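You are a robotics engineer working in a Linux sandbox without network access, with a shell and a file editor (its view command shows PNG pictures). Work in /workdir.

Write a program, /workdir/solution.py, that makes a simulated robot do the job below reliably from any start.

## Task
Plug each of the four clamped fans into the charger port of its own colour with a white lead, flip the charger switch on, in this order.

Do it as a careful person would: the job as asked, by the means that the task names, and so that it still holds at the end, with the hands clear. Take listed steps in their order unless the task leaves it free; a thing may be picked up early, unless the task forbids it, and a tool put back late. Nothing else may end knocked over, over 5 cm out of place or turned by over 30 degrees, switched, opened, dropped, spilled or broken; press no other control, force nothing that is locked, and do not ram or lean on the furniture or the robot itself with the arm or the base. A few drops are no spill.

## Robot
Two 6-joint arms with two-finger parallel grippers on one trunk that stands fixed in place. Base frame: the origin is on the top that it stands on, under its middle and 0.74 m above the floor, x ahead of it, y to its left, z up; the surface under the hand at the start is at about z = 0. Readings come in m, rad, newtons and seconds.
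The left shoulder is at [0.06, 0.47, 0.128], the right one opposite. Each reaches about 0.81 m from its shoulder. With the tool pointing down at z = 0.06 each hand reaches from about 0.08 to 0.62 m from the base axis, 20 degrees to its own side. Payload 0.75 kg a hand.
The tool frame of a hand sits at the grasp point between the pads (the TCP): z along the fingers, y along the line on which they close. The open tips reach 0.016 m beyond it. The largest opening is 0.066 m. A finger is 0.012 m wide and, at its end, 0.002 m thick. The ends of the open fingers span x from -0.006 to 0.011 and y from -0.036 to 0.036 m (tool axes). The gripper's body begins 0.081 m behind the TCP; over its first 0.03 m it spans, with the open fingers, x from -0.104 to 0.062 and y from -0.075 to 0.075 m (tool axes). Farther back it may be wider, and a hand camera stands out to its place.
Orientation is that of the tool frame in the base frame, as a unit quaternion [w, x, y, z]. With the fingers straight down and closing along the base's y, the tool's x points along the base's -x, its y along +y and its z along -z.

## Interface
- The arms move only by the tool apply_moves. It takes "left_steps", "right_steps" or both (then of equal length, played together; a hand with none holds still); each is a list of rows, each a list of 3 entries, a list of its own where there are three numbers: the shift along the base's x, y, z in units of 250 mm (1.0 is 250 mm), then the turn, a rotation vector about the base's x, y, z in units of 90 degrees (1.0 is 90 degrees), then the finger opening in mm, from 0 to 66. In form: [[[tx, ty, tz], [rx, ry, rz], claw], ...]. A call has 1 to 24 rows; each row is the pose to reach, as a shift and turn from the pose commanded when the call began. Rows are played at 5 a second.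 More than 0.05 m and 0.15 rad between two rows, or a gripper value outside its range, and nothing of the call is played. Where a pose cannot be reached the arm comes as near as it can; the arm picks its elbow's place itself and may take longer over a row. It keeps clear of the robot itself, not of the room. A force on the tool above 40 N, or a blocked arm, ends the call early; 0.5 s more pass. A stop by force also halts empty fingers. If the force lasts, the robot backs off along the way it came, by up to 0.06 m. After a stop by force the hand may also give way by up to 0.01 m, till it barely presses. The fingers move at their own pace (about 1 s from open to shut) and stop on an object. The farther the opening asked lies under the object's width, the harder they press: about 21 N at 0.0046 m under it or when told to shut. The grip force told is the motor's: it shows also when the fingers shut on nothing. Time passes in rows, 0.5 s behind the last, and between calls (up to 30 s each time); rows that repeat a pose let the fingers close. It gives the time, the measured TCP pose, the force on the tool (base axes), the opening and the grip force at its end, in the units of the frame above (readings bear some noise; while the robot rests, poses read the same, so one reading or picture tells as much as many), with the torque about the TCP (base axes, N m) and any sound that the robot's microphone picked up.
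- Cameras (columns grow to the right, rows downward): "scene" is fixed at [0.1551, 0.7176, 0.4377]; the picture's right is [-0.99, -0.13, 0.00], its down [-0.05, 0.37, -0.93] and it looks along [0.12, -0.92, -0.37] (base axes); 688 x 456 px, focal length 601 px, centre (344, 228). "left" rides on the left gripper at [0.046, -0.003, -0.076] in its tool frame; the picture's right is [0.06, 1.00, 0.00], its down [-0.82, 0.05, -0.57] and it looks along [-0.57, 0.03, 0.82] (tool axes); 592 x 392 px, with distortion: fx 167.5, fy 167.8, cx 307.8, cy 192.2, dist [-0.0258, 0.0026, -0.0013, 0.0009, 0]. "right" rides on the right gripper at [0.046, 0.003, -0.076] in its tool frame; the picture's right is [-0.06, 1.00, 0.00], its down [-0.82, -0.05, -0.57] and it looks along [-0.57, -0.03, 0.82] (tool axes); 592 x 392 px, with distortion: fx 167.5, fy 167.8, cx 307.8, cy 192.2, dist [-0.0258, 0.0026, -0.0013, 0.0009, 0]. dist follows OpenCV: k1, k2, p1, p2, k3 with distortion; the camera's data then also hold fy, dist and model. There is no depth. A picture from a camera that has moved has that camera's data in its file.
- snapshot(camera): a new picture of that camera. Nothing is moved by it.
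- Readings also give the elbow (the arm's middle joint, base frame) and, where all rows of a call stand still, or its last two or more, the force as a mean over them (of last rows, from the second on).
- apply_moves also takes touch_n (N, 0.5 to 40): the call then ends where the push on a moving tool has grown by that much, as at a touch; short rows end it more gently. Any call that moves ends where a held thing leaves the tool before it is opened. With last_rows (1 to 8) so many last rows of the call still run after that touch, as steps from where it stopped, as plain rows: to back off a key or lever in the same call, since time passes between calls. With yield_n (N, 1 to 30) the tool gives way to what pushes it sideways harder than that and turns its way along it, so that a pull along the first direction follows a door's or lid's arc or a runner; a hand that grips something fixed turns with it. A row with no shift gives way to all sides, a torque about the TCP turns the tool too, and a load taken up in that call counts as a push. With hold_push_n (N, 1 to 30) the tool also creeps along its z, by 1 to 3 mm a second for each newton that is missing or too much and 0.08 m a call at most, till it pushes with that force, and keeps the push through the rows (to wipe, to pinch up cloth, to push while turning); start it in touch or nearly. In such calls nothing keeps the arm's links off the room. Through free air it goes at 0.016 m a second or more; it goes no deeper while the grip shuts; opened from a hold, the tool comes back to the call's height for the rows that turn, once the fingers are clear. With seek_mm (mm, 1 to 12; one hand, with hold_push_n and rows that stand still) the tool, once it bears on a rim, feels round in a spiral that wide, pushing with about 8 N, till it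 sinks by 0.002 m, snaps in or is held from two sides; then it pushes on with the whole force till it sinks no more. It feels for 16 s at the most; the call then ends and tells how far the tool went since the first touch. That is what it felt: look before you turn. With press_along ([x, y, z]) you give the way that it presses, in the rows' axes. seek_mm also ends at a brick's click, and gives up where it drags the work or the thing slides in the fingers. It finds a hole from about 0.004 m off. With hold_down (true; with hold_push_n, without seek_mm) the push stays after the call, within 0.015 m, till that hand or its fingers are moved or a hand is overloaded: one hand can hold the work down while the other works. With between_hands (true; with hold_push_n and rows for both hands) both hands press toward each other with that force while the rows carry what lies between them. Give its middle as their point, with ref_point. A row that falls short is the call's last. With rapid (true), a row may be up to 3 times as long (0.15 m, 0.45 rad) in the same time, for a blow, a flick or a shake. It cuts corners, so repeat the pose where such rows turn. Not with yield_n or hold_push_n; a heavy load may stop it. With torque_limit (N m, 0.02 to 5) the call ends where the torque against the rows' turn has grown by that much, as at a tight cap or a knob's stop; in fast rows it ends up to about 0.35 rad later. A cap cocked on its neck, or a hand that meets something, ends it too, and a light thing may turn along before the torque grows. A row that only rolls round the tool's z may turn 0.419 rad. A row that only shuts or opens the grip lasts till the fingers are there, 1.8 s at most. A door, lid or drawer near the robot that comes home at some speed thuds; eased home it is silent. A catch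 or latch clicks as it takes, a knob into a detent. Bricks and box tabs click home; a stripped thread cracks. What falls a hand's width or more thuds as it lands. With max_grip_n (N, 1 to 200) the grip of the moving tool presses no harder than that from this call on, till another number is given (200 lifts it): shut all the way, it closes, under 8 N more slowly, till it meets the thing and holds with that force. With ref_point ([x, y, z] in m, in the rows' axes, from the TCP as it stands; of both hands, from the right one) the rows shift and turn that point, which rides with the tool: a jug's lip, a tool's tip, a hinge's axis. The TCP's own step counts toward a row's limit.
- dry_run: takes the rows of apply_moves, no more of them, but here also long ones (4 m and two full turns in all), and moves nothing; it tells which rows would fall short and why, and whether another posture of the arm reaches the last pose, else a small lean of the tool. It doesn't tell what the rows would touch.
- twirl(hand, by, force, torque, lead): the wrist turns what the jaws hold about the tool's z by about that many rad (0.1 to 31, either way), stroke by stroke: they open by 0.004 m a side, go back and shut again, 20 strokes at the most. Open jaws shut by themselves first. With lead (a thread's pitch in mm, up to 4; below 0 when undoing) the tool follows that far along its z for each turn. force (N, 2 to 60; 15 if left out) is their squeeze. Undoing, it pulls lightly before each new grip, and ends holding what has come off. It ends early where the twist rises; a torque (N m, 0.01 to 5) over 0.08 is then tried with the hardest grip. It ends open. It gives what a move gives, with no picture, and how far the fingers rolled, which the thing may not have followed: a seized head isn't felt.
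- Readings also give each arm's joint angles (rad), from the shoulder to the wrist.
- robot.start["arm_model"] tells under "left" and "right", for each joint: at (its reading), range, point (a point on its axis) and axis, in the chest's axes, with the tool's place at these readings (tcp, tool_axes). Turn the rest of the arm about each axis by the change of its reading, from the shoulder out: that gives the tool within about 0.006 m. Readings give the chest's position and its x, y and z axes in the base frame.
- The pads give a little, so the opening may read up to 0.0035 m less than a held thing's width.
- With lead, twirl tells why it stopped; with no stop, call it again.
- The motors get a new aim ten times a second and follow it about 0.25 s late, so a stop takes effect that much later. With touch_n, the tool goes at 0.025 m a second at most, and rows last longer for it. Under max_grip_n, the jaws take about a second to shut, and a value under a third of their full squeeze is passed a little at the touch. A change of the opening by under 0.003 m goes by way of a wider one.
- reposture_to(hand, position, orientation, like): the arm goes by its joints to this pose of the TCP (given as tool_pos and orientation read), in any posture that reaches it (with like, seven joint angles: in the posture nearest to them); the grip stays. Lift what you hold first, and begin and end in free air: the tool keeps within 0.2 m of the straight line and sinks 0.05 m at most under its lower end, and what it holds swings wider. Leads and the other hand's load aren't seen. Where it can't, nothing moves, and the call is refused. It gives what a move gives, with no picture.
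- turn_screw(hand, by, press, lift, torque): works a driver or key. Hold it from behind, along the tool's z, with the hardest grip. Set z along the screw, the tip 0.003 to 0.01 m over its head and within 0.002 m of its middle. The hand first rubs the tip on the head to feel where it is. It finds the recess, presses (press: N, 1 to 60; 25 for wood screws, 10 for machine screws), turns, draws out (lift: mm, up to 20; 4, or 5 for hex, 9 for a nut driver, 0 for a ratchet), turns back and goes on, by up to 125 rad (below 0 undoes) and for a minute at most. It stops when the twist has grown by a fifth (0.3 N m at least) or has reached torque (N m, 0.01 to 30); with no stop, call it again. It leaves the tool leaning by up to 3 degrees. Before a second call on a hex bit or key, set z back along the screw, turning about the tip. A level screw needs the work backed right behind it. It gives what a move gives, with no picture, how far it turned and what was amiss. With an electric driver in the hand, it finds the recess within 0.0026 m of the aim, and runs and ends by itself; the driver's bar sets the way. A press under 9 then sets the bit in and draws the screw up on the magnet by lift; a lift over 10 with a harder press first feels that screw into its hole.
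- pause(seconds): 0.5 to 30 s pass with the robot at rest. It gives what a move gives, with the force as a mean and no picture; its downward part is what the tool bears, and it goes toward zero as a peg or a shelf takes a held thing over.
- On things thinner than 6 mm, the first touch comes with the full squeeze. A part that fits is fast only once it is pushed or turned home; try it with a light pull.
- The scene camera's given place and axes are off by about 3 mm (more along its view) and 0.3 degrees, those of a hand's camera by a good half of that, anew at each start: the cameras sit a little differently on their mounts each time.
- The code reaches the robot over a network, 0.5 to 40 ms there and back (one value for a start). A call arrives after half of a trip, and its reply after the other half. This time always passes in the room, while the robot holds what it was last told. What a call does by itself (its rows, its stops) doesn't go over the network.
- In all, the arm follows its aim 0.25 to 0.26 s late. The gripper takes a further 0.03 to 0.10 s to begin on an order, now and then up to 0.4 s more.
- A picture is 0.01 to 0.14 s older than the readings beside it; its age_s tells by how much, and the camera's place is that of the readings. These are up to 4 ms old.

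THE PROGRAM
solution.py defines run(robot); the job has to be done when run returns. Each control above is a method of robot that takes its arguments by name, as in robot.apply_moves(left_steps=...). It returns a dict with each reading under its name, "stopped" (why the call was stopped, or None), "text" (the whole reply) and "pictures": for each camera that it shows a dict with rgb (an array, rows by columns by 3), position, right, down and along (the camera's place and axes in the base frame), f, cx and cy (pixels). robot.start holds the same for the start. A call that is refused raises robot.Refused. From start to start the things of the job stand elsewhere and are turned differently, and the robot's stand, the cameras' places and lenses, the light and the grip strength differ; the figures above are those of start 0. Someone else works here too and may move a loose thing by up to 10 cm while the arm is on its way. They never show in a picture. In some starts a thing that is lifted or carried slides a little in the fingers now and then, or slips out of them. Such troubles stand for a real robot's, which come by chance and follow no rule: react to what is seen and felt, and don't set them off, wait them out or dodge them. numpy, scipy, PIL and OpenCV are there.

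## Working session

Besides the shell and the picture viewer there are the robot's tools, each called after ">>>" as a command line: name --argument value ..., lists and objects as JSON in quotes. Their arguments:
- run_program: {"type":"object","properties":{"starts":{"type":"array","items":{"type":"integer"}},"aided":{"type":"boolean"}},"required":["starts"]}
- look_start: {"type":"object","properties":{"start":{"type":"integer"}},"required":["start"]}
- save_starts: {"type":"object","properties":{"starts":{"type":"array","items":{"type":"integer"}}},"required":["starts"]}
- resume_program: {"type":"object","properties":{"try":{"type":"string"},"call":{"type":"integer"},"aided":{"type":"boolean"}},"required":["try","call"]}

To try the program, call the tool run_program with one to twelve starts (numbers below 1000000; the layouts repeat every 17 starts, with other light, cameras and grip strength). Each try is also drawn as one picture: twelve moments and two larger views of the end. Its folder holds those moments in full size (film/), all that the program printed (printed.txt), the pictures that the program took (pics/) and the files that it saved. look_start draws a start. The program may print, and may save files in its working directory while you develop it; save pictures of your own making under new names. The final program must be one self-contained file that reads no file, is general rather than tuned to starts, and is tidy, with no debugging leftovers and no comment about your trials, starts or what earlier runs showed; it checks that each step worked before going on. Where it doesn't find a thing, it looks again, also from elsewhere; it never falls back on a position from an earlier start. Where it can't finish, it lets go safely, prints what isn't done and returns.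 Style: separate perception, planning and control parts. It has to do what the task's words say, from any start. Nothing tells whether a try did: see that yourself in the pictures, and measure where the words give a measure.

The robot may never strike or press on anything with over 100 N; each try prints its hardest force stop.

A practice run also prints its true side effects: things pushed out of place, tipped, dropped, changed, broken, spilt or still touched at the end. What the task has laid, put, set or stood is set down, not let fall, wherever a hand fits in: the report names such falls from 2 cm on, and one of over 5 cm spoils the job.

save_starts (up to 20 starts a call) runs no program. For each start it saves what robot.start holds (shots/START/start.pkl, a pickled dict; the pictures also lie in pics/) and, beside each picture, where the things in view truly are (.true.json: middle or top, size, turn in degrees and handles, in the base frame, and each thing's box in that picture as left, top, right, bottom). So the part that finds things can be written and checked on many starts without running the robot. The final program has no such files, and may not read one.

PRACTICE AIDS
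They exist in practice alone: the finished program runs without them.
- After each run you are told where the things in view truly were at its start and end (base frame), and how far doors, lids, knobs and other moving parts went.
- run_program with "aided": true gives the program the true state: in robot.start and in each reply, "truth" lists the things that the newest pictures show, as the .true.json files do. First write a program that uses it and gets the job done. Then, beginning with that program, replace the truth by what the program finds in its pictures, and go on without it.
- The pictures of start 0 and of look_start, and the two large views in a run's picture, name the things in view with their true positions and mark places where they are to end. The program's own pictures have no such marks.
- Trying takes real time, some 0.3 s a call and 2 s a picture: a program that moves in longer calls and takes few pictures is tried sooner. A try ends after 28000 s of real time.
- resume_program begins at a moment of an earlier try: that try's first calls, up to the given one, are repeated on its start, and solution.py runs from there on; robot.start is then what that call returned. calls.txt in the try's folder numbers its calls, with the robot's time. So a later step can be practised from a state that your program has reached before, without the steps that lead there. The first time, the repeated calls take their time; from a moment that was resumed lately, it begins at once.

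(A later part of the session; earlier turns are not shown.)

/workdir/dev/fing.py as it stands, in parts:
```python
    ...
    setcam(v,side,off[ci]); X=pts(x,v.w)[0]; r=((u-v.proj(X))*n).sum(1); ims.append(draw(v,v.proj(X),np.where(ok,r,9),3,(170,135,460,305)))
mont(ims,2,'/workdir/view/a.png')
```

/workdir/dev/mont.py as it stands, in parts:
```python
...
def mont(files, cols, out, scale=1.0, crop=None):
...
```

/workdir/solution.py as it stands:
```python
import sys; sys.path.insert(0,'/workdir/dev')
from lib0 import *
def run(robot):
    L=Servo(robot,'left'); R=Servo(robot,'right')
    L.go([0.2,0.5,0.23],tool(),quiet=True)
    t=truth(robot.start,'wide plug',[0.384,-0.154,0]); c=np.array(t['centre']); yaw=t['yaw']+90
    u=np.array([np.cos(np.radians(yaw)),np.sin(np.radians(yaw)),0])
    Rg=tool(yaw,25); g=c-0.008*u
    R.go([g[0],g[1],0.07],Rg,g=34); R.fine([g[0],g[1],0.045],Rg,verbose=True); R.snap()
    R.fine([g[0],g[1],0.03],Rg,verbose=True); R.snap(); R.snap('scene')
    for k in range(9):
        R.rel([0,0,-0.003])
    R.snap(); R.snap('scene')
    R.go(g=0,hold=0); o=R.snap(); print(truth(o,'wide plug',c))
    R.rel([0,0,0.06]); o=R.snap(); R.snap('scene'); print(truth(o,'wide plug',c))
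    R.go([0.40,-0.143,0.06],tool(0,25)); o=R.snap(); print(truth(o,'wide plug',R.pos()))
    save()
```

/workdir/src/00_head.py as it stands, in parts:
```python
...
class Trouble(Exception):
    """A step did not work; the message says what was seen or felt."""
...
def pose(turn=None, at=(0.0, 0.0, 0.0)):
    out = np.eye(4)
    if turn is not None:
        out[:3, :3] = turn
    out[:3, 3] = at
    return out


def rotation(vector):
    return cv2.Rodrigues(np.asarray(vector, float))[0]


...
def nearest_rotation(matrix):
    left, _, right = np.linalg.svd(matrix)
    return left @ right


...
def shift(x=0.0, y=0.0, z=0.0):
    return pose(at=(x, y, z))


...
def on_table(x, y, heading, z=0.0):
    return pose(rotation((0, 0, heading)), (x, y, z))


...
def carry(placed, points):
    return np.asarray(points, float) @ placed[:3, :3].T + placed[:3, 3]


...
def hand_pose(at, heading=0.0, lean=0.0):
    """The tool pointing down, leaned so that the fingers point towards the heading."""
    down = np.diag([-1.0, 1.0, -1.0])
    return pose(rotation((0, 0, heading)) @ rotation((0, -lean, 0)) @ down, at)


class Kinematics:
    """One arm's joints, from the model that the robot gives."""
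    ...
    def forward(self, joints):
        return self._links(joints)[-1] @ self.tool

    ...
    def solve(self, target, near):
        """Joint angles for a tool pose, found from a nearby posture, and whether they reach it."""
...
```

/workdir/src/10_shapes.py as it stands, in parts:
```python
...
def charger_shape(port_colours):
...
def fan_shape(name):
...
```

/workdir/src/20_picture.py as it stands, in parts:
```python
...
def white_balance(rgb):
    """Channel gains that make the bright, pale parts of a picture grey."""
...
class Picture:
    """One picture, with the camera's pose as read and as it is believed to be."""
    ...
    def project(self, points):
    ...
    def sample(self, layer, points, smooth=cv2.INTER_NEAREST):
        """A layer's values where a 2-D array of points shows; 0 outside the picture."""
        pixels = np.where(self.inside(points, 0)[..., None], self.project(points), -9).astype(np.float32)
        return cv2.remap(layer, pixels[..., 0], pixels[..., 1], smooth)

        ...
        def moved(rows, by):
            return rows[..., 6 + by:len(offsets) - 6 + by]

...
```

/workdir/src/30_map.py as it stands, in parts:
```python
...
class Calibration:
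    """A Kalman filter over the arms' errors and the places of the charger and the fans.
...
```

```bash
cd /workdir; cat > src/70_arm.py <<'E'


# ======================================================================================
# Control: one arm
# ======================================================================================

class Play:
    """Each joint rests off its command by a sag, less half its play in the way it last moved."""

    def __init__(self):
        self.values = np.c_[[0, 0, 22, 0, -11, 0], [2.5, 21, 7.5, 6, 5.5, 5]] * 1e-3
        self.covariance = np.array([np.diag([0.01, 0.3 * half]) ** 2 for half in self.values[:, 1]])

    def offsets(self, ways):
        return self.values[:, 0] - ways * self.values[:, 1]

    def learn(self, ways, offsets, travel):
        for joint, way in enumerate(ways):
            drift = np.array([0.04, 0.7 * self.values[joint, 1]]) * min(travel, 0.25) + (4e-4, 1e-4)
            covariance = self.covariance[joint] + np.diag(drift ** 2)
            if way:
                row = np.array([1.0, -way])
                gain = covariance @ row / (row @ covariance @ row + 5e-4 ** 2)
                self.values[joint] += gain * (offsets[joint] - row @ self.values[joint])
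                covariance -= np.outer(gain, row @ covariance)
            self.covariance[joint] = covariance
        self.values[:, 1] = np.clip(self.values[:, 1], 0.001, 0.035)


class Arm:
    """Moves one hand to true poses, making up for the arm's errors and the play in its joints."""

    STEP, TURN, ROWS = 0.045, 0.14, 24

    def __init__(self, robot, side, calibration):
        self.robot, self.side, self.calibration = robot, side, calibration
        self.kinematics = calibration.kinematics[side]
        self.play = Play()
        self.opening = 66.0
        self.read(robot.start)
        self.aim = self.joints.copy()

    def read(self, reply):
        """Take over a reply's readings; the tool's position sharpens the coarse joint angles."""
        rough = np.array(reply[f"{self.side}_joint angles"])[self.kinematics.used]
        jacobian, tool = self.kinematics.jacobian(rough)
        slopes = jacobian[:3]
        miss = np.array(reply[f"{self.side}_tool_pos"]) - tool[:3, 3]
        self.joints = rough + slopes.T @ np.linalg.solve(slopes @ slopes.T + 0.01 * np.eye(3), miss)
        self.force = np.array(reply[f"{self.side}_contact_force"])
        self.width = reply[f"{self.side}_width"]

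    @property
    def hand(self):
        return self.calibration.hand(self.side, self.joints)

    def path(self, targets, step):
        """Joint angles along straight lines through the targets."""
        here, path = self.hand, [self.joints]
        for target in targets:
            way = gap(target, here)
            count = int(max(np.linalg.norm(way[:3]) / step, np.linalg.norm(way[3:]) / (0.9 * self.TURN))) + 1
            for part in np.arange(1, count + 1) / count:
                between = pose(rotation(part * way[3:]) @ here[:3, :3], here[:3, 3] + part * way[:3])
                joints, reached = self.calibration.joints(self.side, between, path[-1])
                if not reached:
                    raise Trouble(f"the {self.side} arm can't reach {between[:3, 3].round(2)}")
                path.append(joints)
            here = target
        return path[1:]

    def move(self, *targets, step=0.035, **options):
        return self.follow(self.path(targets, step), **options)

    def follow(self, path, opening=None, learn=True, **options):
        """Go through these joint angles. Give the reply of the last call."""
        self.opening = self.opening if opening is None else opening
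        start, here, aim, ways, aims = self.joints, self.joints, self.aim, np.zeros(6), []
        for joints in path:
            moving = np.abs(joints - here) > 3e-4
            ways = np.where(moving, np.sign(joints - here), ways)
            if not aims:
                aims.append(np.where(moving, here - self.play.offsets(ways), aim))
            here = np.where(moving, joints, here)
            aim = np.where(moving, joints - self.play.offsets(ways), aim)
            aims.append(aim)
        reply = self.command(aims + [aim], **options)
        if learn and not reply["stopped"]:
            self.play.learn(ways, self.joints - self.aim, np.abs(self.joints - start).max())
        return reply

    def command(self, aims, **options):
        """Send these joint aims as they are, in as many calls as that takes."""
        rows = [self.aim]
        for aim in aims:
            way = gap(self.kinematics.forward(aim), self.kinematics.forward(rows[-1]))
            count = int(max(np.linalg.norm(way[:3]) / self.STEP, np.linalg.norm(way[3:]) / self.TURN)) + 1
            rows += list(np.linspace(rows[-1], aim, count + 1)[1:])
        for first in range(1, len(rows), self.ROWS):
            begin, batch = self.kinematics.forward(self.aim), rows[first:first + self.ROWS]
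            ways = [gap(self.kinematics.forward(aim), begin) for aim in batch]
            steps = [[(way[:3] / 0.25).tolist(), (way[3:] / (np.pi / 2)).tolist(), float(self.opening)]
                     for way in ways]
            reply = self.robot.apply_moves(**{f"{self.side}_steps": steps}, **options)
            self.read(reply)
            self.aim = batch[-1]
            if reply["stopped"] or np.abs(self.joints - self.aim).max() > 0.12:
                self.aim = self.joints.copy()
                break
        return reply

    def nudge(self, target, point=(0.0, 0.0, 0.0)):
        """A short move that puts a point of the hand right; the wrist stays if it is nearly so."""
        joints, reached = self.calibration.joints(self.side, target, self.joints)
        if not reached:
            raise Trouble(f"the {self.side} arm can't reach {target[:3, 3].round(2)}")
        wanted = carry(self.kinematics.forward(joints), point)
        joints[3:] = np.where(np.abs(joints - self.joints)[3:] < 0.008, self.joints[3:], joints[3:])
        jacobian, tool = self.kinematics.jacobian(joints)
        slopes = jacobian[:3, :3] + np.cross(jacobian[3:, :3].T, tool[:3, :3] @ point).T
        joints[:3] += np.linalg.solve(slopes.T @ slopes + 1e-5 * np.eye(3), slopes.T @ (wanted - carry(tool, point)))
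        count = int(np.linalg.norm(wanted - carry(self.kinematics.forward(self.joints), point)) / 0.008) + 1
        return self.follow(np.linspace(self.joints, joints, count + 1)[1:])

    def miss(self, target, point=(0.0, 0.0, 0.0)):
        return carry(target, point) - carry(self.hand, point)

    def settle(self, target, point=(0.0, 0.0, 0.0), within=0.5 * MM, tries=3):
        for _ in range(tries):
            if np.linalg.norm(self.miss(target, point)) < within:
                break
            self.nudge(target, point)

    def set_fingers(self, opening, **options):
        self.opening = opening
        return self.command([self.aim], **options)
E
cat > src/35_rig.py <<'E'


# ======================================================================================
# Perception: finding the charger and the fans by their colours
# ======================================================================================

# A level rectangle of a thing (mm, its own frame), a colour that it has or lacks, and a weight.
Swatch = namedtuple("Swatch", "x y z half_x half_y colour weight")

CHARGER_SWATCHES = (
    [Swatch(9, y, CHARGER_HEIGHT, 7, 15, COLOURED, 1.0) for y in PORT_PLACES]
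    + [Swatch(-1, y, 36, 4, 15, COLOURED, 0.5) for y in PORT_PLACES]
    + [Swatch(38, 0, CHARGER_HEIGHT, 14, 85, WHITE, 3.0), Swatch(30, 0, CHARGER_HEIGHT, 8, 85, COLOURED, -3.0),
       Swatch(0, 0, 8, 4, 85, WHITE, 1.0), Swatch(5, 100, 55, 10, 12, COLOURED, -1.0),
       Swatch(5, -100, 55, 10, 12, COLOURED, -1.0)])


def fan_swatches(name):
    colour = COLOURS[name]
    return [Swatch(18, 0, FAN_HANDLE_TOP, 16, 15, colour, 2.0), Swatch(75, 0, FAN_HANDLE_TOP, 12, 15, colour, 1.5),
            Swatch(0, 0, 43, 3, 15, colour, 1.0), Swatch(-9, 0, 33, 7, 15, colour, -2.0),
            Swatch(18, 38, 50, 16, 8, colour, -1.0), Swatch(18, -38, 50, 16, 8, colour, -1.0),
            Swatch(24, 0, 6, 10, 38, BROWN, 1.5)]


def search_table(picture, swatches):
    """The place (x, y, heading) where the swatches fit best, and how well, from 0 to 1."""
    cell = 2.0
    xs, ys = np.arange(200, 720, cell), np.arange(-700, 700, cell)
    best = (0.0, None)
    for heading in np.radians([0, -7, 7, -15, 15, -25, 25]):
        turn = on_table(0, 0, heading)
        score, layers = 0.0, {}
        for swatch in swatches:
            if swatch.z not in layers:
                grid = np.stack(np.meshgrid(xs, ys, [swatch.z], indexing="ij"), -1)[:, :, 0]
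                layers[swatch.z] = picture.sample(picture.colours, carry(turn, grid * MM))
            size = int(swatch.half_y / cell) * 2 + 1, int(swatch.half_x / cell) * 2 + 1
            share = cv2.blur((layers[swatch.z] & swatch.colour > 0).astype(np.float32), size)
            score = score + swatch.weight * ndimage.shift(share, (-swatch.x / cell, -swatch.y / cell), order=0)
        score = cv2.GaussianBlur(score, (0, 0), 1.0) / sum(max(swatch.weight, 0) for swatch in swatches)
        i, j = np.unravel_index(score.argmax(), score.shape)
        if score[i, j] - 0.05 * abs(heading) > best[0]:
            best = score[i, j] - 0.05 * abs(heading), np.r_[carry(turn, (xs[i] * MM, ys[j] * MM, 0))[:2], heading]
    return best


def port_colours(picture, place):
    """The ports' colours, in the order of PORT_PLACES."""
    patch = np.stack(np.meshgrid(np.arange(3, 16), np.arange(-12, 13), [CHARGER_HEIGHT]), -1)[:, :, 0]
    seen = [picture.sample(picture.colours, carry(on_table(*place), (patch + (0, y, 0)) * MM)) for y in PORT_PLACES]
    return max(permutations(COLOURS),
               key=lambda order: sum((names & COLOURS[name] > 0).sum() for names, name in zip(seen, order)))


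def sighting(picture, place, points):
    """Rough matches that pin some points of a thing to where they show at this place."""
    points = np.repeat(np.array(points) * MM, 2, axis=0)
    normals = np.tile(np.eye(2), (len(points) // 2, 1))
    return Matches(points, picture.project(carry(on_table(*place), points)), normals, len(points))


def spot_rig(picture, calibration):
    """Find the charger and the fans in a picture; add new ones to the calibration."""
    sightings = {}
    for name in calibration.THINGS:
        score, place = search_table(picture, CHARGER_SWATCHES if name == "charger" else fan_swatches(name))
        if score < 0.62:
            continue
        if name == "charger":
            points = [(10, y, CHARGER_HEIGHT) for y in PORT_PLACES] * 3
            if name not in calibration.shapes:
                calibration.ports = port_colours(picture, place)
                calibration.add(name, charger_shape(calibration.ports), place)
        else:
            points = [(15, 0, FAN_HANDLE_TOP)] * 6
            if name not in calibration.shapes:
                calibration.add(name, fan_shape(name), place)
        sightings[name] = sighting(picture, place, points)
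    return sightings
E
cat > dev/build.py <<'E'
"""build.py [final | EXPERIMENT.py]: concatenate src/*.py into solution.py"""
import sys,glob
def source(): return ''.join(open(f).read() for f in sorted(glob.glob('/workdir/src/*.py')))
if __name__=='__main__':
    text=source(); arg=sys.argv[1] if len(sys.argv)>1 else None
    if arg!='final':
        if arg: text+='\n\n'+open(arg).read()
        text+='\n\n'+open('/workdir/dev/hook.py').read()
    open('/workdir/solution.py','w').write(text); compile(text,'solution.py','exec'); print('built',len(text.splitlines()),'lines')
E
cat > dev/hook.py <<'E'
# ---- development hook: records every call
import pickle as _pickle, traceback as _tb, time as _time
np.set_printoptions(suppress=True, linewidth=200)
class _Recorder:
    def __init__(s, robot):
        s._r = robot; s.start = robot.start; s.Refused = robot.Refused; s.calls = []; s.last = robot.start
        s._f = open('rec.pkl', 'wb'); s._dump('start', {}, robot.start); s.n = 0
    def _dump(s, name, kw, reply):
        r = dict(reply)
        if r.get('pictures'):
            r['pictures'] = {k: dict(v, rgb=cv2.imencode('.png', v['rgb'], [cv2.IMWRITE_PNG_COMPRESSION, 1])[1]) for k, v in r['pictures'].items()}
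        _pickle.dump((name, kw, r), s._f); s._f.flush()
    def __getattr__(s, name):
        f = getattr(s._r, name)
        def call(**kw):
            s.n += 1
            try: reply = f(**kw)
            except s.Refused as e:
                s._dump(name, kw, {'refused': str(e)}); raise
            s._dump(name, kw, reply); s.last = reply
            return reply
        return call
_inner = run
def run(robot):
    t = _time.time(); r = _Recorder(robot)
    try: _inner(r)
    except Exception: print(_tb.format_exc()[-1500:])
    print('calls', r.n, 'real s', round(_time.time() - t), 'cpu', round(_time.process_time()))
E
cat > dev/rec.py <<'E'
"""load recordings / replay them"""
import pickle,cv2,numpy as np,sys,glob
sys.path.insert(0,'/workdir/dev')
import build
np.set_printoptions(suppress=True,linewidth=200)
def folder(run):
    return run if run.startswith('/') else glob.glob(f'/workdir/runs/{run}')[0]
def load(run):
    out=[]
    with open(folder(run)+'/rec.pkl','rb') as f:
        while True:
            try: out.append(pickle.load(f))
            except (EOFError,pickle.UnpicklingError): break
    return out
def thaw(r):
    r=dict(r)
    if r.get('pictures'): r['pictures']={k:dict(v,rgb=cv2.imdecode(v['rgb'],1)) for k,v in r['pictures'].items()}
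    return r
class End(BaseException): pass
class Replay:
    class Refused(Exception): pass
    def __init__(s,run,stop=None):
        s.rec=load(run); s.start=s.last=thaw(s.rec[0][2]); s.n=0; s.stop=stop or len(s.rec)-1
    def __getattr__(s,name):
        def call(**kw):
            if s.n>=s.stop: raise End('end')
            s.n+=1; nm,k,r=s.rec[s.n]
            if nm!=name: raise End(f'diverged at {s.n}: {nm} vs {name}')
            if 'refused' in r: raise s.Refused(r['refused'])
            s.last=thaw(r); return s.last
        return call
def module(extra=None):
    g={'__name__':'sol'}; text=build.source()+('\n\n'+open(extra).read() if extra else '')
    open('/tmp/sol_dev.py','w').write(text); exec(compile(text,'/tmp/sol_dev.py','exec'),g); return g
E
cat > dev/t_rig.py <<'E'
import sys,time; sys.path.insert(0,'/workdir/dev')
from rec import *
globals().update(module())
for s in range(17):
    st=pickle.load(open(f'/workdir/shots/{s}/start.pkl','rb'))
    import json
    sw=[t for f in glob.glob(f'/workdir/shots/{s}/pics/*.true.json') for t in json.load(open(f))['things'] if 'switch' in t['name']]
    X,Y=sw[0]['centre'][0]-0.0555,sw[0]['centre'][1]+0.063
    for sd in SIDES:
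        p=Picture(st['pictures'][sd],white_balance(st['pictures'][sd]['rgb'])); t=time.time(); out=[]
        for n,d in (('charger',0),('purple',.255),('yellow',.16),('pink',-.16),('blue',-.255)):
            sc,pl=search_table(p,CHARGER_SWATCHES if n=='charger' else fan_swatches(n))
            out.append(f'{n[:3]} {sc:.2f} '+(f'{(pl[0]-X)*1000:4.0f} {(pl[1]-Y-d)*1000:4.0f} {np.degrees(pl[2]):3.0f}' if pl is not None else '-'))
        print(s,sd[0],' | '.join(out),round(time.time()-t,1))
E
export OMP_NUM_THREADS=1 OPENBLAS_NUM_THREADS=1; python3 dev/t_rig.py 2>&1 | head -14
```

```text
0 l cha 0.69  -10   -0   0 | pur 0.72   93  -32   7 | yel 0.89   -4   -4   0 | pin 0.39  -24  222   0 | blu 0.50   76   38 -25 11.7
0 r cha 0.53   -6  -22   0 | pur 0.32  109  -68  25 | yel 0.36  -18 -204   0 | pin 0.86    7  -16   0 | blu 0.83   15  -13   0 12.7
1 l cha 0.71  140  194   0 | pur 0.83  -14  -13   0 | yel 0.88  -12   -8   0 | pin 0.54   72   26 -25 | blu 0.61   95   33 -25 11.3
1 r cha 0.58  -53 -543  -7 | pur 0.39  236   19   7 | yel 0.29  150   -1  25 | pin 0.85   25    2   0 | blu 0.79   21    1   0 9.9
2 l cha 0.60  168  220   0 | pur 0.85   -2    9   0 | yel 0.86   -2   12   0 | pin 0.40  -20  240  -7 | blu 0.48   88   74 -25 11.5
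2 r cha 0.57  178 -192   0 | pur 0.47  127    9  25 | yel 0.44  100   10  25 | pin 0.88   -2   18   0 | blu 0.79    3   19   0 10.3
3 l cha 0.64  159  193   7 | pur 0.83   -8  -17   0 | yel 0.87   -6  -12   0 | pin 0.46   88    1 -25 | blu 0.53   99   21 -25 10.6
3 r cha 0.49  203 -199  15 | pur 0.49  146  -12  15 | yel 0.54  140   -5  25 | pin 0.86   15    8   0 | blu 0.80   15    9   0 9.4
4 l cha 0.59  154  217   7 | pur 0.66   68   -7   0 | yel 0.84   -6    4   0 | pin 0.47  103   26 -25 | blu 0.54  128   48 -25 10.5
4 r cha 0.59  150 -206   0 | pur 0.52  111  -31  25 | yel 0.37   99  -19  25 | pin 0.82  -12   12  -7 | blu 0.63   62   27   0 10.0
5 l cha 0.61  145  209   7 | pur 0.66   62  -19   0 | yel 0.83  -10   -0   0 | pin 0.48   -8   13 -25 | blu 0.38   -7   12 -25 10.4
5 r cha 0.76    1   16   0 | pur 0.24    1 -211   0 | yel 0.61   10   15   7 | pin 0.70   68  -16   0 | blu 0.75   -8    5   0 9.2
6 l cha 0.50  205  206   0 | pur 0.71  114  -39  15 | yel 0.83    7  -10   0 | pin 0.56  121   -3 -25 | blu 0.56  129   15 -15 9.5
6 r cha 0.63    1  -22   0 | pur 0.40  116  -67  25 | yel 0.37  -10 -202   0 | pin 0.86    5  -18   0 | blu 0.79    8   -9  -7 9.2
```

```bash
cd /workdir; mkdir -p exp; python3 - <<'E'
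import json,glob
for s in (0,7,13):
    seen={}
    for f in glob.glob(f'/workdir/shots/{s}/pics/*.true.json'):
        for t in json.load(open(f))['things']:
            if 'plug' not in t['name'] and 'lead' not in t['name']: seen[(t['name'],tuple(t['centre']))]=t.get('foot_top_z')
    print(s,seen)
E
cat > exp/survey.py <<'E'
def run(robot):
    st=robot.start
    chest=pose(nearest_rotation(np.array(st['chest axes']).T),st['chest position'])
    C=Calibration({sd:Kinematics(st['arm_model'][sd],chest) for sd in SIDES})
    A={sd:Arm(robot,sd,C) for sd in SIDES}; r=np.radians
    def look(a,p,h=0,lean=0):
        t=hand_pose(p,r(h),r(lean))
        try: o=a.move(t)
        except Trouble as e: print(e); return
        print(a.side[0],p,(gap(t,a.hand)*1000).round(1),o['stopped'] or '',file=log); robot.snapshot(camera=a.side)
    log=open('log.txt','w')
    L,R=A['left'],A['right']
    for p,h,l in (((0.33,0.12,0.22),0,35),((0.36,0.10,0.14),0,35),((0.385,0.10,0.2),0,0),((0.385,0.26,0.25),0,0),((0.225,0.26,0.2),0,0),((0.225,0.10,0.2),0,0)): look(L,p,h,l)
    L.move(hand_pose((0.2,0.36,0.28)))
    for p,h,l in (((0.33,-0.18,0.22),0,35),((0.36,-0.10,0.14),0,35),((0.36,-0.30,0.14),0,35),((0.385,-0.40,0.2),0,0),((0.385,-0.22,0.2),0,0),((0.385,-0.06,0.2),0,0),((0.225,-0.04,0.2),0,0),((0.225,-0.22,0.2),0,0),((0.225,-0.40,0.2),0,0)): look(R,p,h,l)
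    print((L.play.values.T*1000).round(1),(R.play.values.T*1000).round(1),file=log); log.close()
E
python3 dev/build.py exp/survey.py
```

```text
0 {('charger switch', (0.503, -0.143, 0.064)): None, ('control board', (0.263, 0.345, 0.032)): [0.014, 0.049], ('blue key', (0.353, 0.35, 0.006)): [0.0, 0.011]}
7 {('charger switch', (0.453, -0.093, 0.064)): None, ('blue key', (0.303, 0.4, 0.006)): [0.0, 0.011], ('control board', (0.213, 0.395, 0.032)): [0.014, 0.049], ('corner cap', (0.36, 0.435, 0.006)): [0.0, 0.013]}
13 {('charger switch', (0.503, -0.243, 0.064)): None, ('cross screwdriver', (0.493, 0.426, 0.101)): [0.006, 0.196], ('electric cross screwdriver', (0.492, 0.343, 0.159)): [0.092, 0.226], ('corner cap', (0.41, 0.435, 0.006)): [0.0, 0.013]}
built 851 lines
```

>>> run_program --starts '[1,5,8,12,13]' --aided true

```text
start 1: the program ran to its end; ended at 34 s after 31 calls; force stops 0; side effects: none; picture: runs/007_start1/film.png
truly, at the start (base frame, m): charging lead middle [0.249, 0.049, 0.003]; wide plug middle [0.311, -0.04, 0.006], turned -121.0 degrees; narrow plug middle [0.357, 0.038, 0.005], turned -121.0 degrees; charging lead middle [0.268, -0.061, 0.002]; wide plug middle [0.361, -0.118, 0.005], turned -99.0 degrees; narrow plug middle [0.371, -0.029, 0.005], turned -97.0 degrees; charging lead middle [0.292, -0.167, 0.002]; wide plug middle [0.4, -0.178, 0.005], turned -120.0 degrees; narrow plug middle [0.353, -0.255, 0.005], turned -121.0 degrees; charging lead middle [0.239, -0.368, 0.002]; wide plug middle [0.325, -0.301, 0.005], turned -77.0 degrees; narrow plug middle [0.344, -0.389, 0.005], turned -77.0 degrees; charger switch middle [0.503, -0.193, 0.064], turned to -0.0 degrees (shut 0.0, open 24.0); control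 board middle [0.263, 0.295, 0.032], turned -90.0 degrees; blue key middle [0.353, 0.3, 0.006], turned -90.0 degrees; orange key middle [0.353, 0.35, 0.006], turned -90.0 degrees
truly, at the end (base frame, m): charging lead middle [0.249, 0.049, 0.003]; wide plug middle [0.311, -0.04, 0.006], turned -121.0 degrees; narrow plug middle [0.357, 0.038, 0.005], turned -121.0 degrees; charging lead middle [0.268, -0.061, 0.002]; wide plug middle [0.361, -0.118, 0.005], turned -99.0 degrees; narrow plug middle [0.371, -0.029, 0.005], turned -97.0 degrees; charging lead middle [0.292, -0.167, 0.002]; wide plug middle [0.4, -0.178, 0.005], turned -120.0 degrees; narrow plug middle [0.353, -0.255, 0.005], turned -121.0 degrees; charging lead middle [0.239, -0.368, 0.002]; wide plug middle [0.325, -0.301, 0.005], turned -77.0 degrees; narrow plug middle [0.344, -0.389, 0.005], turned -77.0 degrees; charger switch middle [0.503, -0.193, 0.064], turned to -0.0 degrees (shut 0.0, open 24.0); orange cell middle [0.263, 0.385, 0.014], turned -90.0 degrees; control board middle [0.263, 0.295, 0.032], turned -90.0 degrees; orange cell middle [0.263, 0.43, 0.014], turned -90.0 degrees
truly, parts that move: charger switch turns from 0 (shut) to 24 (open) degrees: -0 at the start, -0 to -0 on the way, -0 at the end; way bar (green end pushed in: it drives in; red: o slides from -5 (shut) to 5 (open) mm: 5 at the start, 5 to 5 on the way, 5 at the end
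calls 31 real s 30 cpu 5

start 5: the program ran to its end; ended at 35 s after 31 calls; force stops 0; side effects: none; picture: runs/007_start5/film.png
truly, at the start (base frame, m): charging lead middle [0.32, 0.131, 0.006]; wide plug middle [0.424, 0.092, 0.005], turned -82.0 degrees; narrow plug middle [0.411, 0.181, 0.005], turned -82.0 degrees; charging lead middle [0.264, 0.053, 0.002]; wide plug middle [0.36, 0.001, 0.005], turned -94.0 degrees; narrow plug middle [0.365, 0.091, 0.005], turned -94.0 degrees; charging lead middle [0.279, -0.113, 0.002]; wide plug middle [0.388, -0.108, 0.005], turned -112.0 degrees; narrow plug middle [0.353, -0.191, 0.005], turned -112.0 degrees; charging lead middle [0.313, -0.399, 0.002]; wide plug middle [0.365, -0.304, 0.005], turned -53.0 degrees; narrow plug middle [0.419, -0.376, 0.005], turned -53.0 degrees; charger switch middle [0.503, -0.143, 0.064], turned to -0.0 degrees (shut 0.0, open 24.0); blue key middle [0.353, 0.35, 0.006], turned -90.0 degrees; control board middle [0.263, 0.345, 0.032], turned -90.0 degrees; corner cap middle [0.41, 0.385, 0.006], turned -90.0 degrees
truly, at the end (base frame, m): charging lead middle [0.32, 0.131, 0.006]; wide plug middle [0.424, 0.092, 0.005], turned -82.0 degrees; narrow plug middle [0.411, 0.181, 0.005], turned -82.0 degrees; charging lead middle [0.264, 0.053, 0.002]; wide plug middle [0.36, 0.001, 0.005], turned -94.0 degrees; narrow plug middle [0.365, 0.091, 0.005], turned -94.0 degrees; charging lead middle [0.279, -0.113, 0.002]; wide plug middle [0.388, -0.108, 0.005], turned -112.0 degrees; narrow plug middle [0.353, -0.191, 0.005], turned -112.0 degrees; charging lead middle [0.313, -0.399, 0.002]; wide plug middle [0.365, -0.304, 0.005], turned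 -53.0 degrees; narrow plug middle [0.419, -0.376, 0.005], turned -53.0 degrees; charger switch middle [0.503, -0.143, 0.064], turned to -0.0 degrees (shut 0.0, open 24.0); control board middle [0.263, 0.345, 0.032], turned -90.0 degrees; orange cell middle [0.263, 0.435, 0.014], turned -90.0 degrees; orange cell middle [0.263, 0.48, 0.014], turned -90.0 degrees
truly, parts that move: charger switch turns from 0 (shut) to 24 (open) degrees: -0 at the start, -0 to -0 on the way, -0 at the end; way bar (green end pushed in: it drives in; red: o slides from -5 (shut) to 5 (open) mm: 5 at the start, 5 to 5 on the way, 5 at the end
calls 31 real s 33 cpu 4

start 8: the program ran to its end; ended at 33 s after 31 calls; force stops 0; side effects: none; picture: runs/007_start8/film.png
truly, at the start (base frame, m): charging lead middle [0.189, 0.262, 0.002]; wide plug middle [0.277, 0.197, 0.005], turned -102.0 degrees; narrow plug middle [0.294, 0.286, 0.005], turned -102.0 degrees; charging lead middle [0.231, 0.143, 0.002]; wide plug middle [0.302, 0.061, 0.005], turned -114.0 degrees; narrow plug middle [0.338, 0.143, 0.005], turned -114.0 degrees; charging lead middle [0.269, -0.067, 0.002]; wide plug middle [0.376, -0.088, 0.005], turned -125.0 degrees; narrow plug middle [0.323, -0.161, 0.005], turned -125.0 degrees; charging lead middle [0.21, -0.238, 0.002]; wide plug middle [0.318, -0.246, 0.005], turned -118.0 degrees; narrow plug middle [0.275, -0.324, 0.005], turned -118.0 degrees; charger switch middle [0.453, -0.093, 0.064], turned to -0.0 degrees (shut 0.0, open 24.0); blue key middle [0.303, 0.4, 0.006], turned -90.0 degrees; control board middle [0.213, 0.395, 0.032], turned -90.0 degrees; corner cap middle [0.36, 0.435, 0.006], turned -90.0 degrees
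truly, at the end (base frame, m): charging lead middle [0.189, 0.262, 0.002]; wide plug middle [0.277, 0.197, 0.005], turned -102.0 degrees; narrow plug middle [0.294, 0.286, 0.005], turned -102.0 degrees; charging lead middle [0.231, 0.143, 0.002]; wide plug middle [0.302, 0.061, 0.005], turned -114.0 degrees; narrow plug middle [0.338, 0.143, 0.005], turned -114.0 degrees; charging lead middle [0.269, -0.067, 0.002]; wide plug middle [0.376, -0.088, 0.005], turned -125.0 degrees; narrow plug middle [0.323, -0.161, 0.005], turned -125.0 degrees; charging lead middle [0.21, -0.238, 0.002]; wide plug middle [0.318, -0.246, 0.005], turned -118.0 degrees; narrow plug middle [0.275, -0.324, 0.005], turned -118.0 degrees; charger switch middle [0.453, -0.093, 0.064], turned to -0.0 degrees (shut 0.0, open 24.0); control board middle [0.213, 0.395, 0.032], turned -90.0 degrees; orange cell middle [0.213, 0.485, 0.014], turned -90.0 degrees; blue key middle [0.303, 0.4, 0.006], turned -90.0 degrees
truly, parts that move: charger switch turns from 0 (shut) to 24 (open) degrees: -0 at the start, -0 to -0 on the way, -0 at the end; way bar (green end pushed in: it drives in; red: o slides from -5 (shut) to 5 (open) mm: 5 at the start, 5 to 5 on the way, 5 at the end
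calls 31 real s 33 cpu 4

start 12: the program ran to its end; ended at 34 s after 31 calls; force stops 0; side effects: none; picture: runs/007_start12/film.png
truly, at the start (base frame, m): charging lead middle [0.183, 0.146, 0.003]; wide plug middle [0.279, 0.094, 0.006], turned -94.0 degrees; narrow plug middle [0.284, 0.184, 0.005], turned -94.0 degrees; charging lead middle [0.286, 0.09, 0.002]; wide plug middle [0.355, 0.006, 0.005], turned -116.0 degrees; narrow plug middle [0.394, 0.087, 0.005], turned -116.0 degrees; charging lead middle [0.282, -0.131, 0.003]; wide plug middle [0.369, -0.066, 0.005], turned -77.0 degrees; narrow plug middle [0.388, -0.154, 0.005], turned -77.0 degrees; charging lead middle [0.188, -0.166, 0.002]; wide plug middle [0.295, -0.149, 0.005], turned -105.0 degrees; narrow plug middle [0.271, -0.235, 0.005], turned -105.0 degrees; charger switch middle [0.503, -0.143, 0.064], turned to -0.0 degrees (shut 0.0, open 24.0); control board middle [0.263, 0.345, 0.032], turned -90.0 degrees; blue key middle [0.353, 0.35, 0.006], turned -90.0 degrees; orange key middle [0.353, 0.4, 0.006], turned -90.0 degrees
truly, at the end (base frame, m): charging lead middle [0.183, 0.146, 0.003]; wide plug middle [0.279, 0.094, 0.006], turned -94.0 degrees; narrow plug middle [0.284, 0.184, 0.005], turned -94.0 degrees; charging lead middle [0.286, 0.09, 0.002]; wide plug middle [0.355, 0.006, 0.005], turned -116.0 degrees; narrow plug middle [0.394, 0.087, 0.005], turned -116.0 degrees; charging lead middle [0.282, -0.131, 0.003]; wide plug middle [0.369, -0.066, 0.005], turned -77.0 degrees; narrow plug middle [0.388, -0.154, 0.005], turned -77.0 degrees; charging lead middle [0.188, -0.166, 0.002]; wide plug middle [0.295, -0.149, 0.005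], turned -105.0 degrees; narrow plug middle [0.271, -0.235, 0.005], turned -105.0 degrees; charger switch middle [0.503, -0.143, 0.064], turned to -0.0 degrees (shut 0.0, open 24.0); control board middle [0.263, 0.345, 0.032], turned -90.0 degrees; orange cell middle [0.263, 0.435, 0.014], turned -90.0 degrees; orange cell middle [0.263, 0.48, 0.014], turned -90.0 degrees
truly, parts that move: charger switch turns from 0 (shut) to 24 (open) degrees: -0 at the start, -0 to -0 on the way, -0 at the end; way bar (green end pushed in: it drives in; red: o slides from -5 (shut) to 5 (open) mm: 5 at the start, 5 to 5 on the way, 5 at the end
calls 31 real s 32 cpu 3

start 13: the program ran to its end; ended at 36 s after 31 calls; force stops 0; side effects: none; picture: runs/007_start13/film.png
truly, at the start (base frame, m): charging lead middle [0.219, 0.068, 0.002]; wide plug middle [0.323, 0.035, 0.005], turned -83.0 degrees; narrow plug middle [0.311, 0.125, 0.005], turned -83.0 degrees; charging lead middle [0.308, -0.096, 0.002]; wide plug middle [0.398, -0.156, 0.005], turned -99.0 degrees; narrow plug middle [0.412, -0.067, 0.005], turned -99.0 degrees; charging lead middle [0.29, -0.221, 0.002]; wide plug middle [0.398, -0.208, 0.005], turned -108.0 degrees; narrow plug middle [0.37, -0.293, 0.005], turned -108.0 degrees; charging lead middle [0.264, -0.476, 0.002]; wide plug middle [0.348, -0.407, 0.005], turned -75.0 degrees; narrow plug middle [0.37, -0.494, 0.005], turned -75.0 degrees; charger switch middle [0.503, -0.243, 0.064], turned to -0.0 degrees (shut 0.0, open 24.0); cross screwdriver middle [0.493, 0.426, 0.101], turned -90.0 degrees; electric cross screwdriver middle [0.492, 0.343, 0.159], turned -90.0 degrees; corner cap middle [0.41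, 0.435, 0.006], turned -90.0 degrees
truly, at the end (base frame, m): charging lead middle [0.219, 0.068, 0.002]; wide plug middle [0.323, 0.035, 0.005], turned -83.0 degrees; narrow plug middle [0.311, 0.125, 0.005], turned -83.0 degrees; charging lead middle [0.308, -0.096, 0.002]; wide plug middle [0.398, -0.156, 0.005], turned -99.0 degrees; narrow plug middle [0.412, -0.067, 0.005], turned -99.0 degrees; charging lead middle [0.29, -0.221, 0.002]; wide plug middle [0.398, -0.208, 0.005], turned -108.0 degrees; narrow plug middle [0.37, -0.293, 0.005], turned -108.0 degrees; charging lead middle [0.264, -0.476, 0.002]; wide plug middle [0.348, -0.407, 0.005], turned -75.0 degrees; narrow plug middle [0.37, -0.494, 0.005], turned -75.0 degrees; charger switch middle [0.503, -0.243, 0.064], turned to -0.0 degrees (shut 0.0, open 24.0); orange cell middle [0.263, 0.38, 0.014], turned -90.0 degrees; orange cell middle [0.263, 0.335, 0.014], turned -90.0 degrees; control board middle [0.263, 0.245, 0.032], turned -90.0 degrees
truly, parts that move: charger switch turns from 0 (shut) to 24 (open) degrees: -0 at the start, -0 to -0 on the way, -0 at the end; way bar (green end pushed in: it drives in; red: o slides from -5 (shut) to 5 (open) mm: 5 at the start, 5 to 5 on the way, 5 at the end
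calls 31 real s 33 cpu 3
```

```bash
cd /workdir; cat runs/007_start13/log.txt; cat dev/mont.py; cat > dev/pics.py <<'E'
"""pics.py RUN "[call numbers or None]" cols scale [crop]: montage of recorded pictures -> view/a.png"""
import sys; sys.path.insert(0,'/workdir/dev')
from rec import *
from mont import mont
R=load(sys.argv[1]); idx=eval(sys.argv[2]); cols=int(sys.argv[3]); sc=float(sys.argv[4]); crop=eval(sys.argv[5]) if len(sys.argv)>5 else None
allp=[i for i,c in enumerate(R) if c[0]=='snapshot']
if idx is None: idx=allp
elif isinstance(idx,slice): idx=allp[idx]
ims=[]
for i in idx:
    im=list(thaw(R[i][2])['pictures'].values())[0]['rgb'][:,:,::-1].copy()
    if crop: im=im[crop[1]:crop[3],crop[0]:crop[2]].copy()
    im=cv2.resize(im,None,fx=sc,fy=sc,interpolation=cv2.INTER_CUBIC if sc>1 else cv2.INTER_AREA)
    cv2.putText(im,f'{i}',(5,18),0,0.6,(0,255,255),2); ims.append(im)
mont(ims,cols,'/workdir/view/a.png'); print(idx)
E
python3 dev/pics.py 007_start13 None 3 0.9 "(0,0,592,300)"
```

```text
l (0.33, 0.12, 0.22) [ -0.4   1.8   1.2 -15.3  10.2  -7.1] 
l (0.36, 0.1, 0.14) [-2.   0.6 -0.5  1.7 -0.4 -5.6] 
l (0.385, 0.1, 0.2) [-0.4  1.7 -1.5 10.2  0.1  8.6] 
l (0.385, 0.26, 0.25) [-1.6  0.5 -3.1  3.4  9.9  0.4] 
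l (0.225, 0.26, 0.2) [ 2.8 -1.7 -3.   6.4  5.6 -8.1] 
l (0.225, 0.1, 0.2) [ -0.3  -0.3   6.6 -12.8  -2.5   5.5] 
r (0.33, -0.18, 0.22) [ 1.6 -1.7  0.6  6.8 -1.6  2.6] 
r (0.36, -0.1, 0.14) [-2.4  0.4  0.8 10.1  5.   2.1] 
r (0.36, -0.3, 0.14) [  1.4   0.2  -4.8 -19.5   7.6   4. ] 
r (0.385, -0.4, 0.2) [-0.7 -0.9  0.9 -6.5  7.1 -6.1] 
r (0.385, -0.22, 0.2) [-2.1  3.   0.5  8.5  1.6  7.6] 
r (0.385, -0.06, 0.2) [ 2.5 -1.1  1.9  9.6 -4.5 -1.5] 
r (0.225, -0.04, 0.2) [ 0.9 -2.3  5.5  5.9 -3.4  2.8] 
r (0.225, -0.22, 0.2) [ -1.5  -0.3  -4.5 -12.   14.8  -3.9] 
r (0.225, -0.4, 0.2) [  3.2   1.   -3.4 -18.    1.   -1.8] 
[[18.7  3.  -9.2 -5.6  7.2 20.8]
 [ 2.6 11.5 11.9  4.8  6.5  4.2]] [[ -8.4 -10.4   6.    3.9   5.8 -10.7]
 [  2.5  13.3   7.1   2.3   4.4   4.1]]
import sys, cv2, numpy as np
def mont(files, cols, out, scale=1.0, crop=None):
    ims=[]
    for f in files:
        im=cv2.imread(f) if isinstance(f,str) else f
        if crop: im=im[crop[1]:crop[3],crop[0]:crop[2]]
        im=cv2.resize(im,None,fx=scale,fy=scale,interpolation=cv2.INTER_CUBIC if scale>1 else cv2.INTER_AREA)
        ims.append(im)
    h=max(i.shape[0] for i in ims); w=max(i.shape[1] for i in ims)
    rows=(len(ims)+cols-1)//cols
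    M=np.zeros((rows*h,cols*w,3),np.uint8)
    for k,im in enumerate(ims):
        M[k//cols*h:k//cols*h+im.shape[0],k%cols*w:k%cols*w+im.shape[1]]=im
    cv2.imwrite(out,M)
[2, 4, 6, 8, 10, 12, 15, 17, 19, 21, 23, 25, 27, 29, 31]
```

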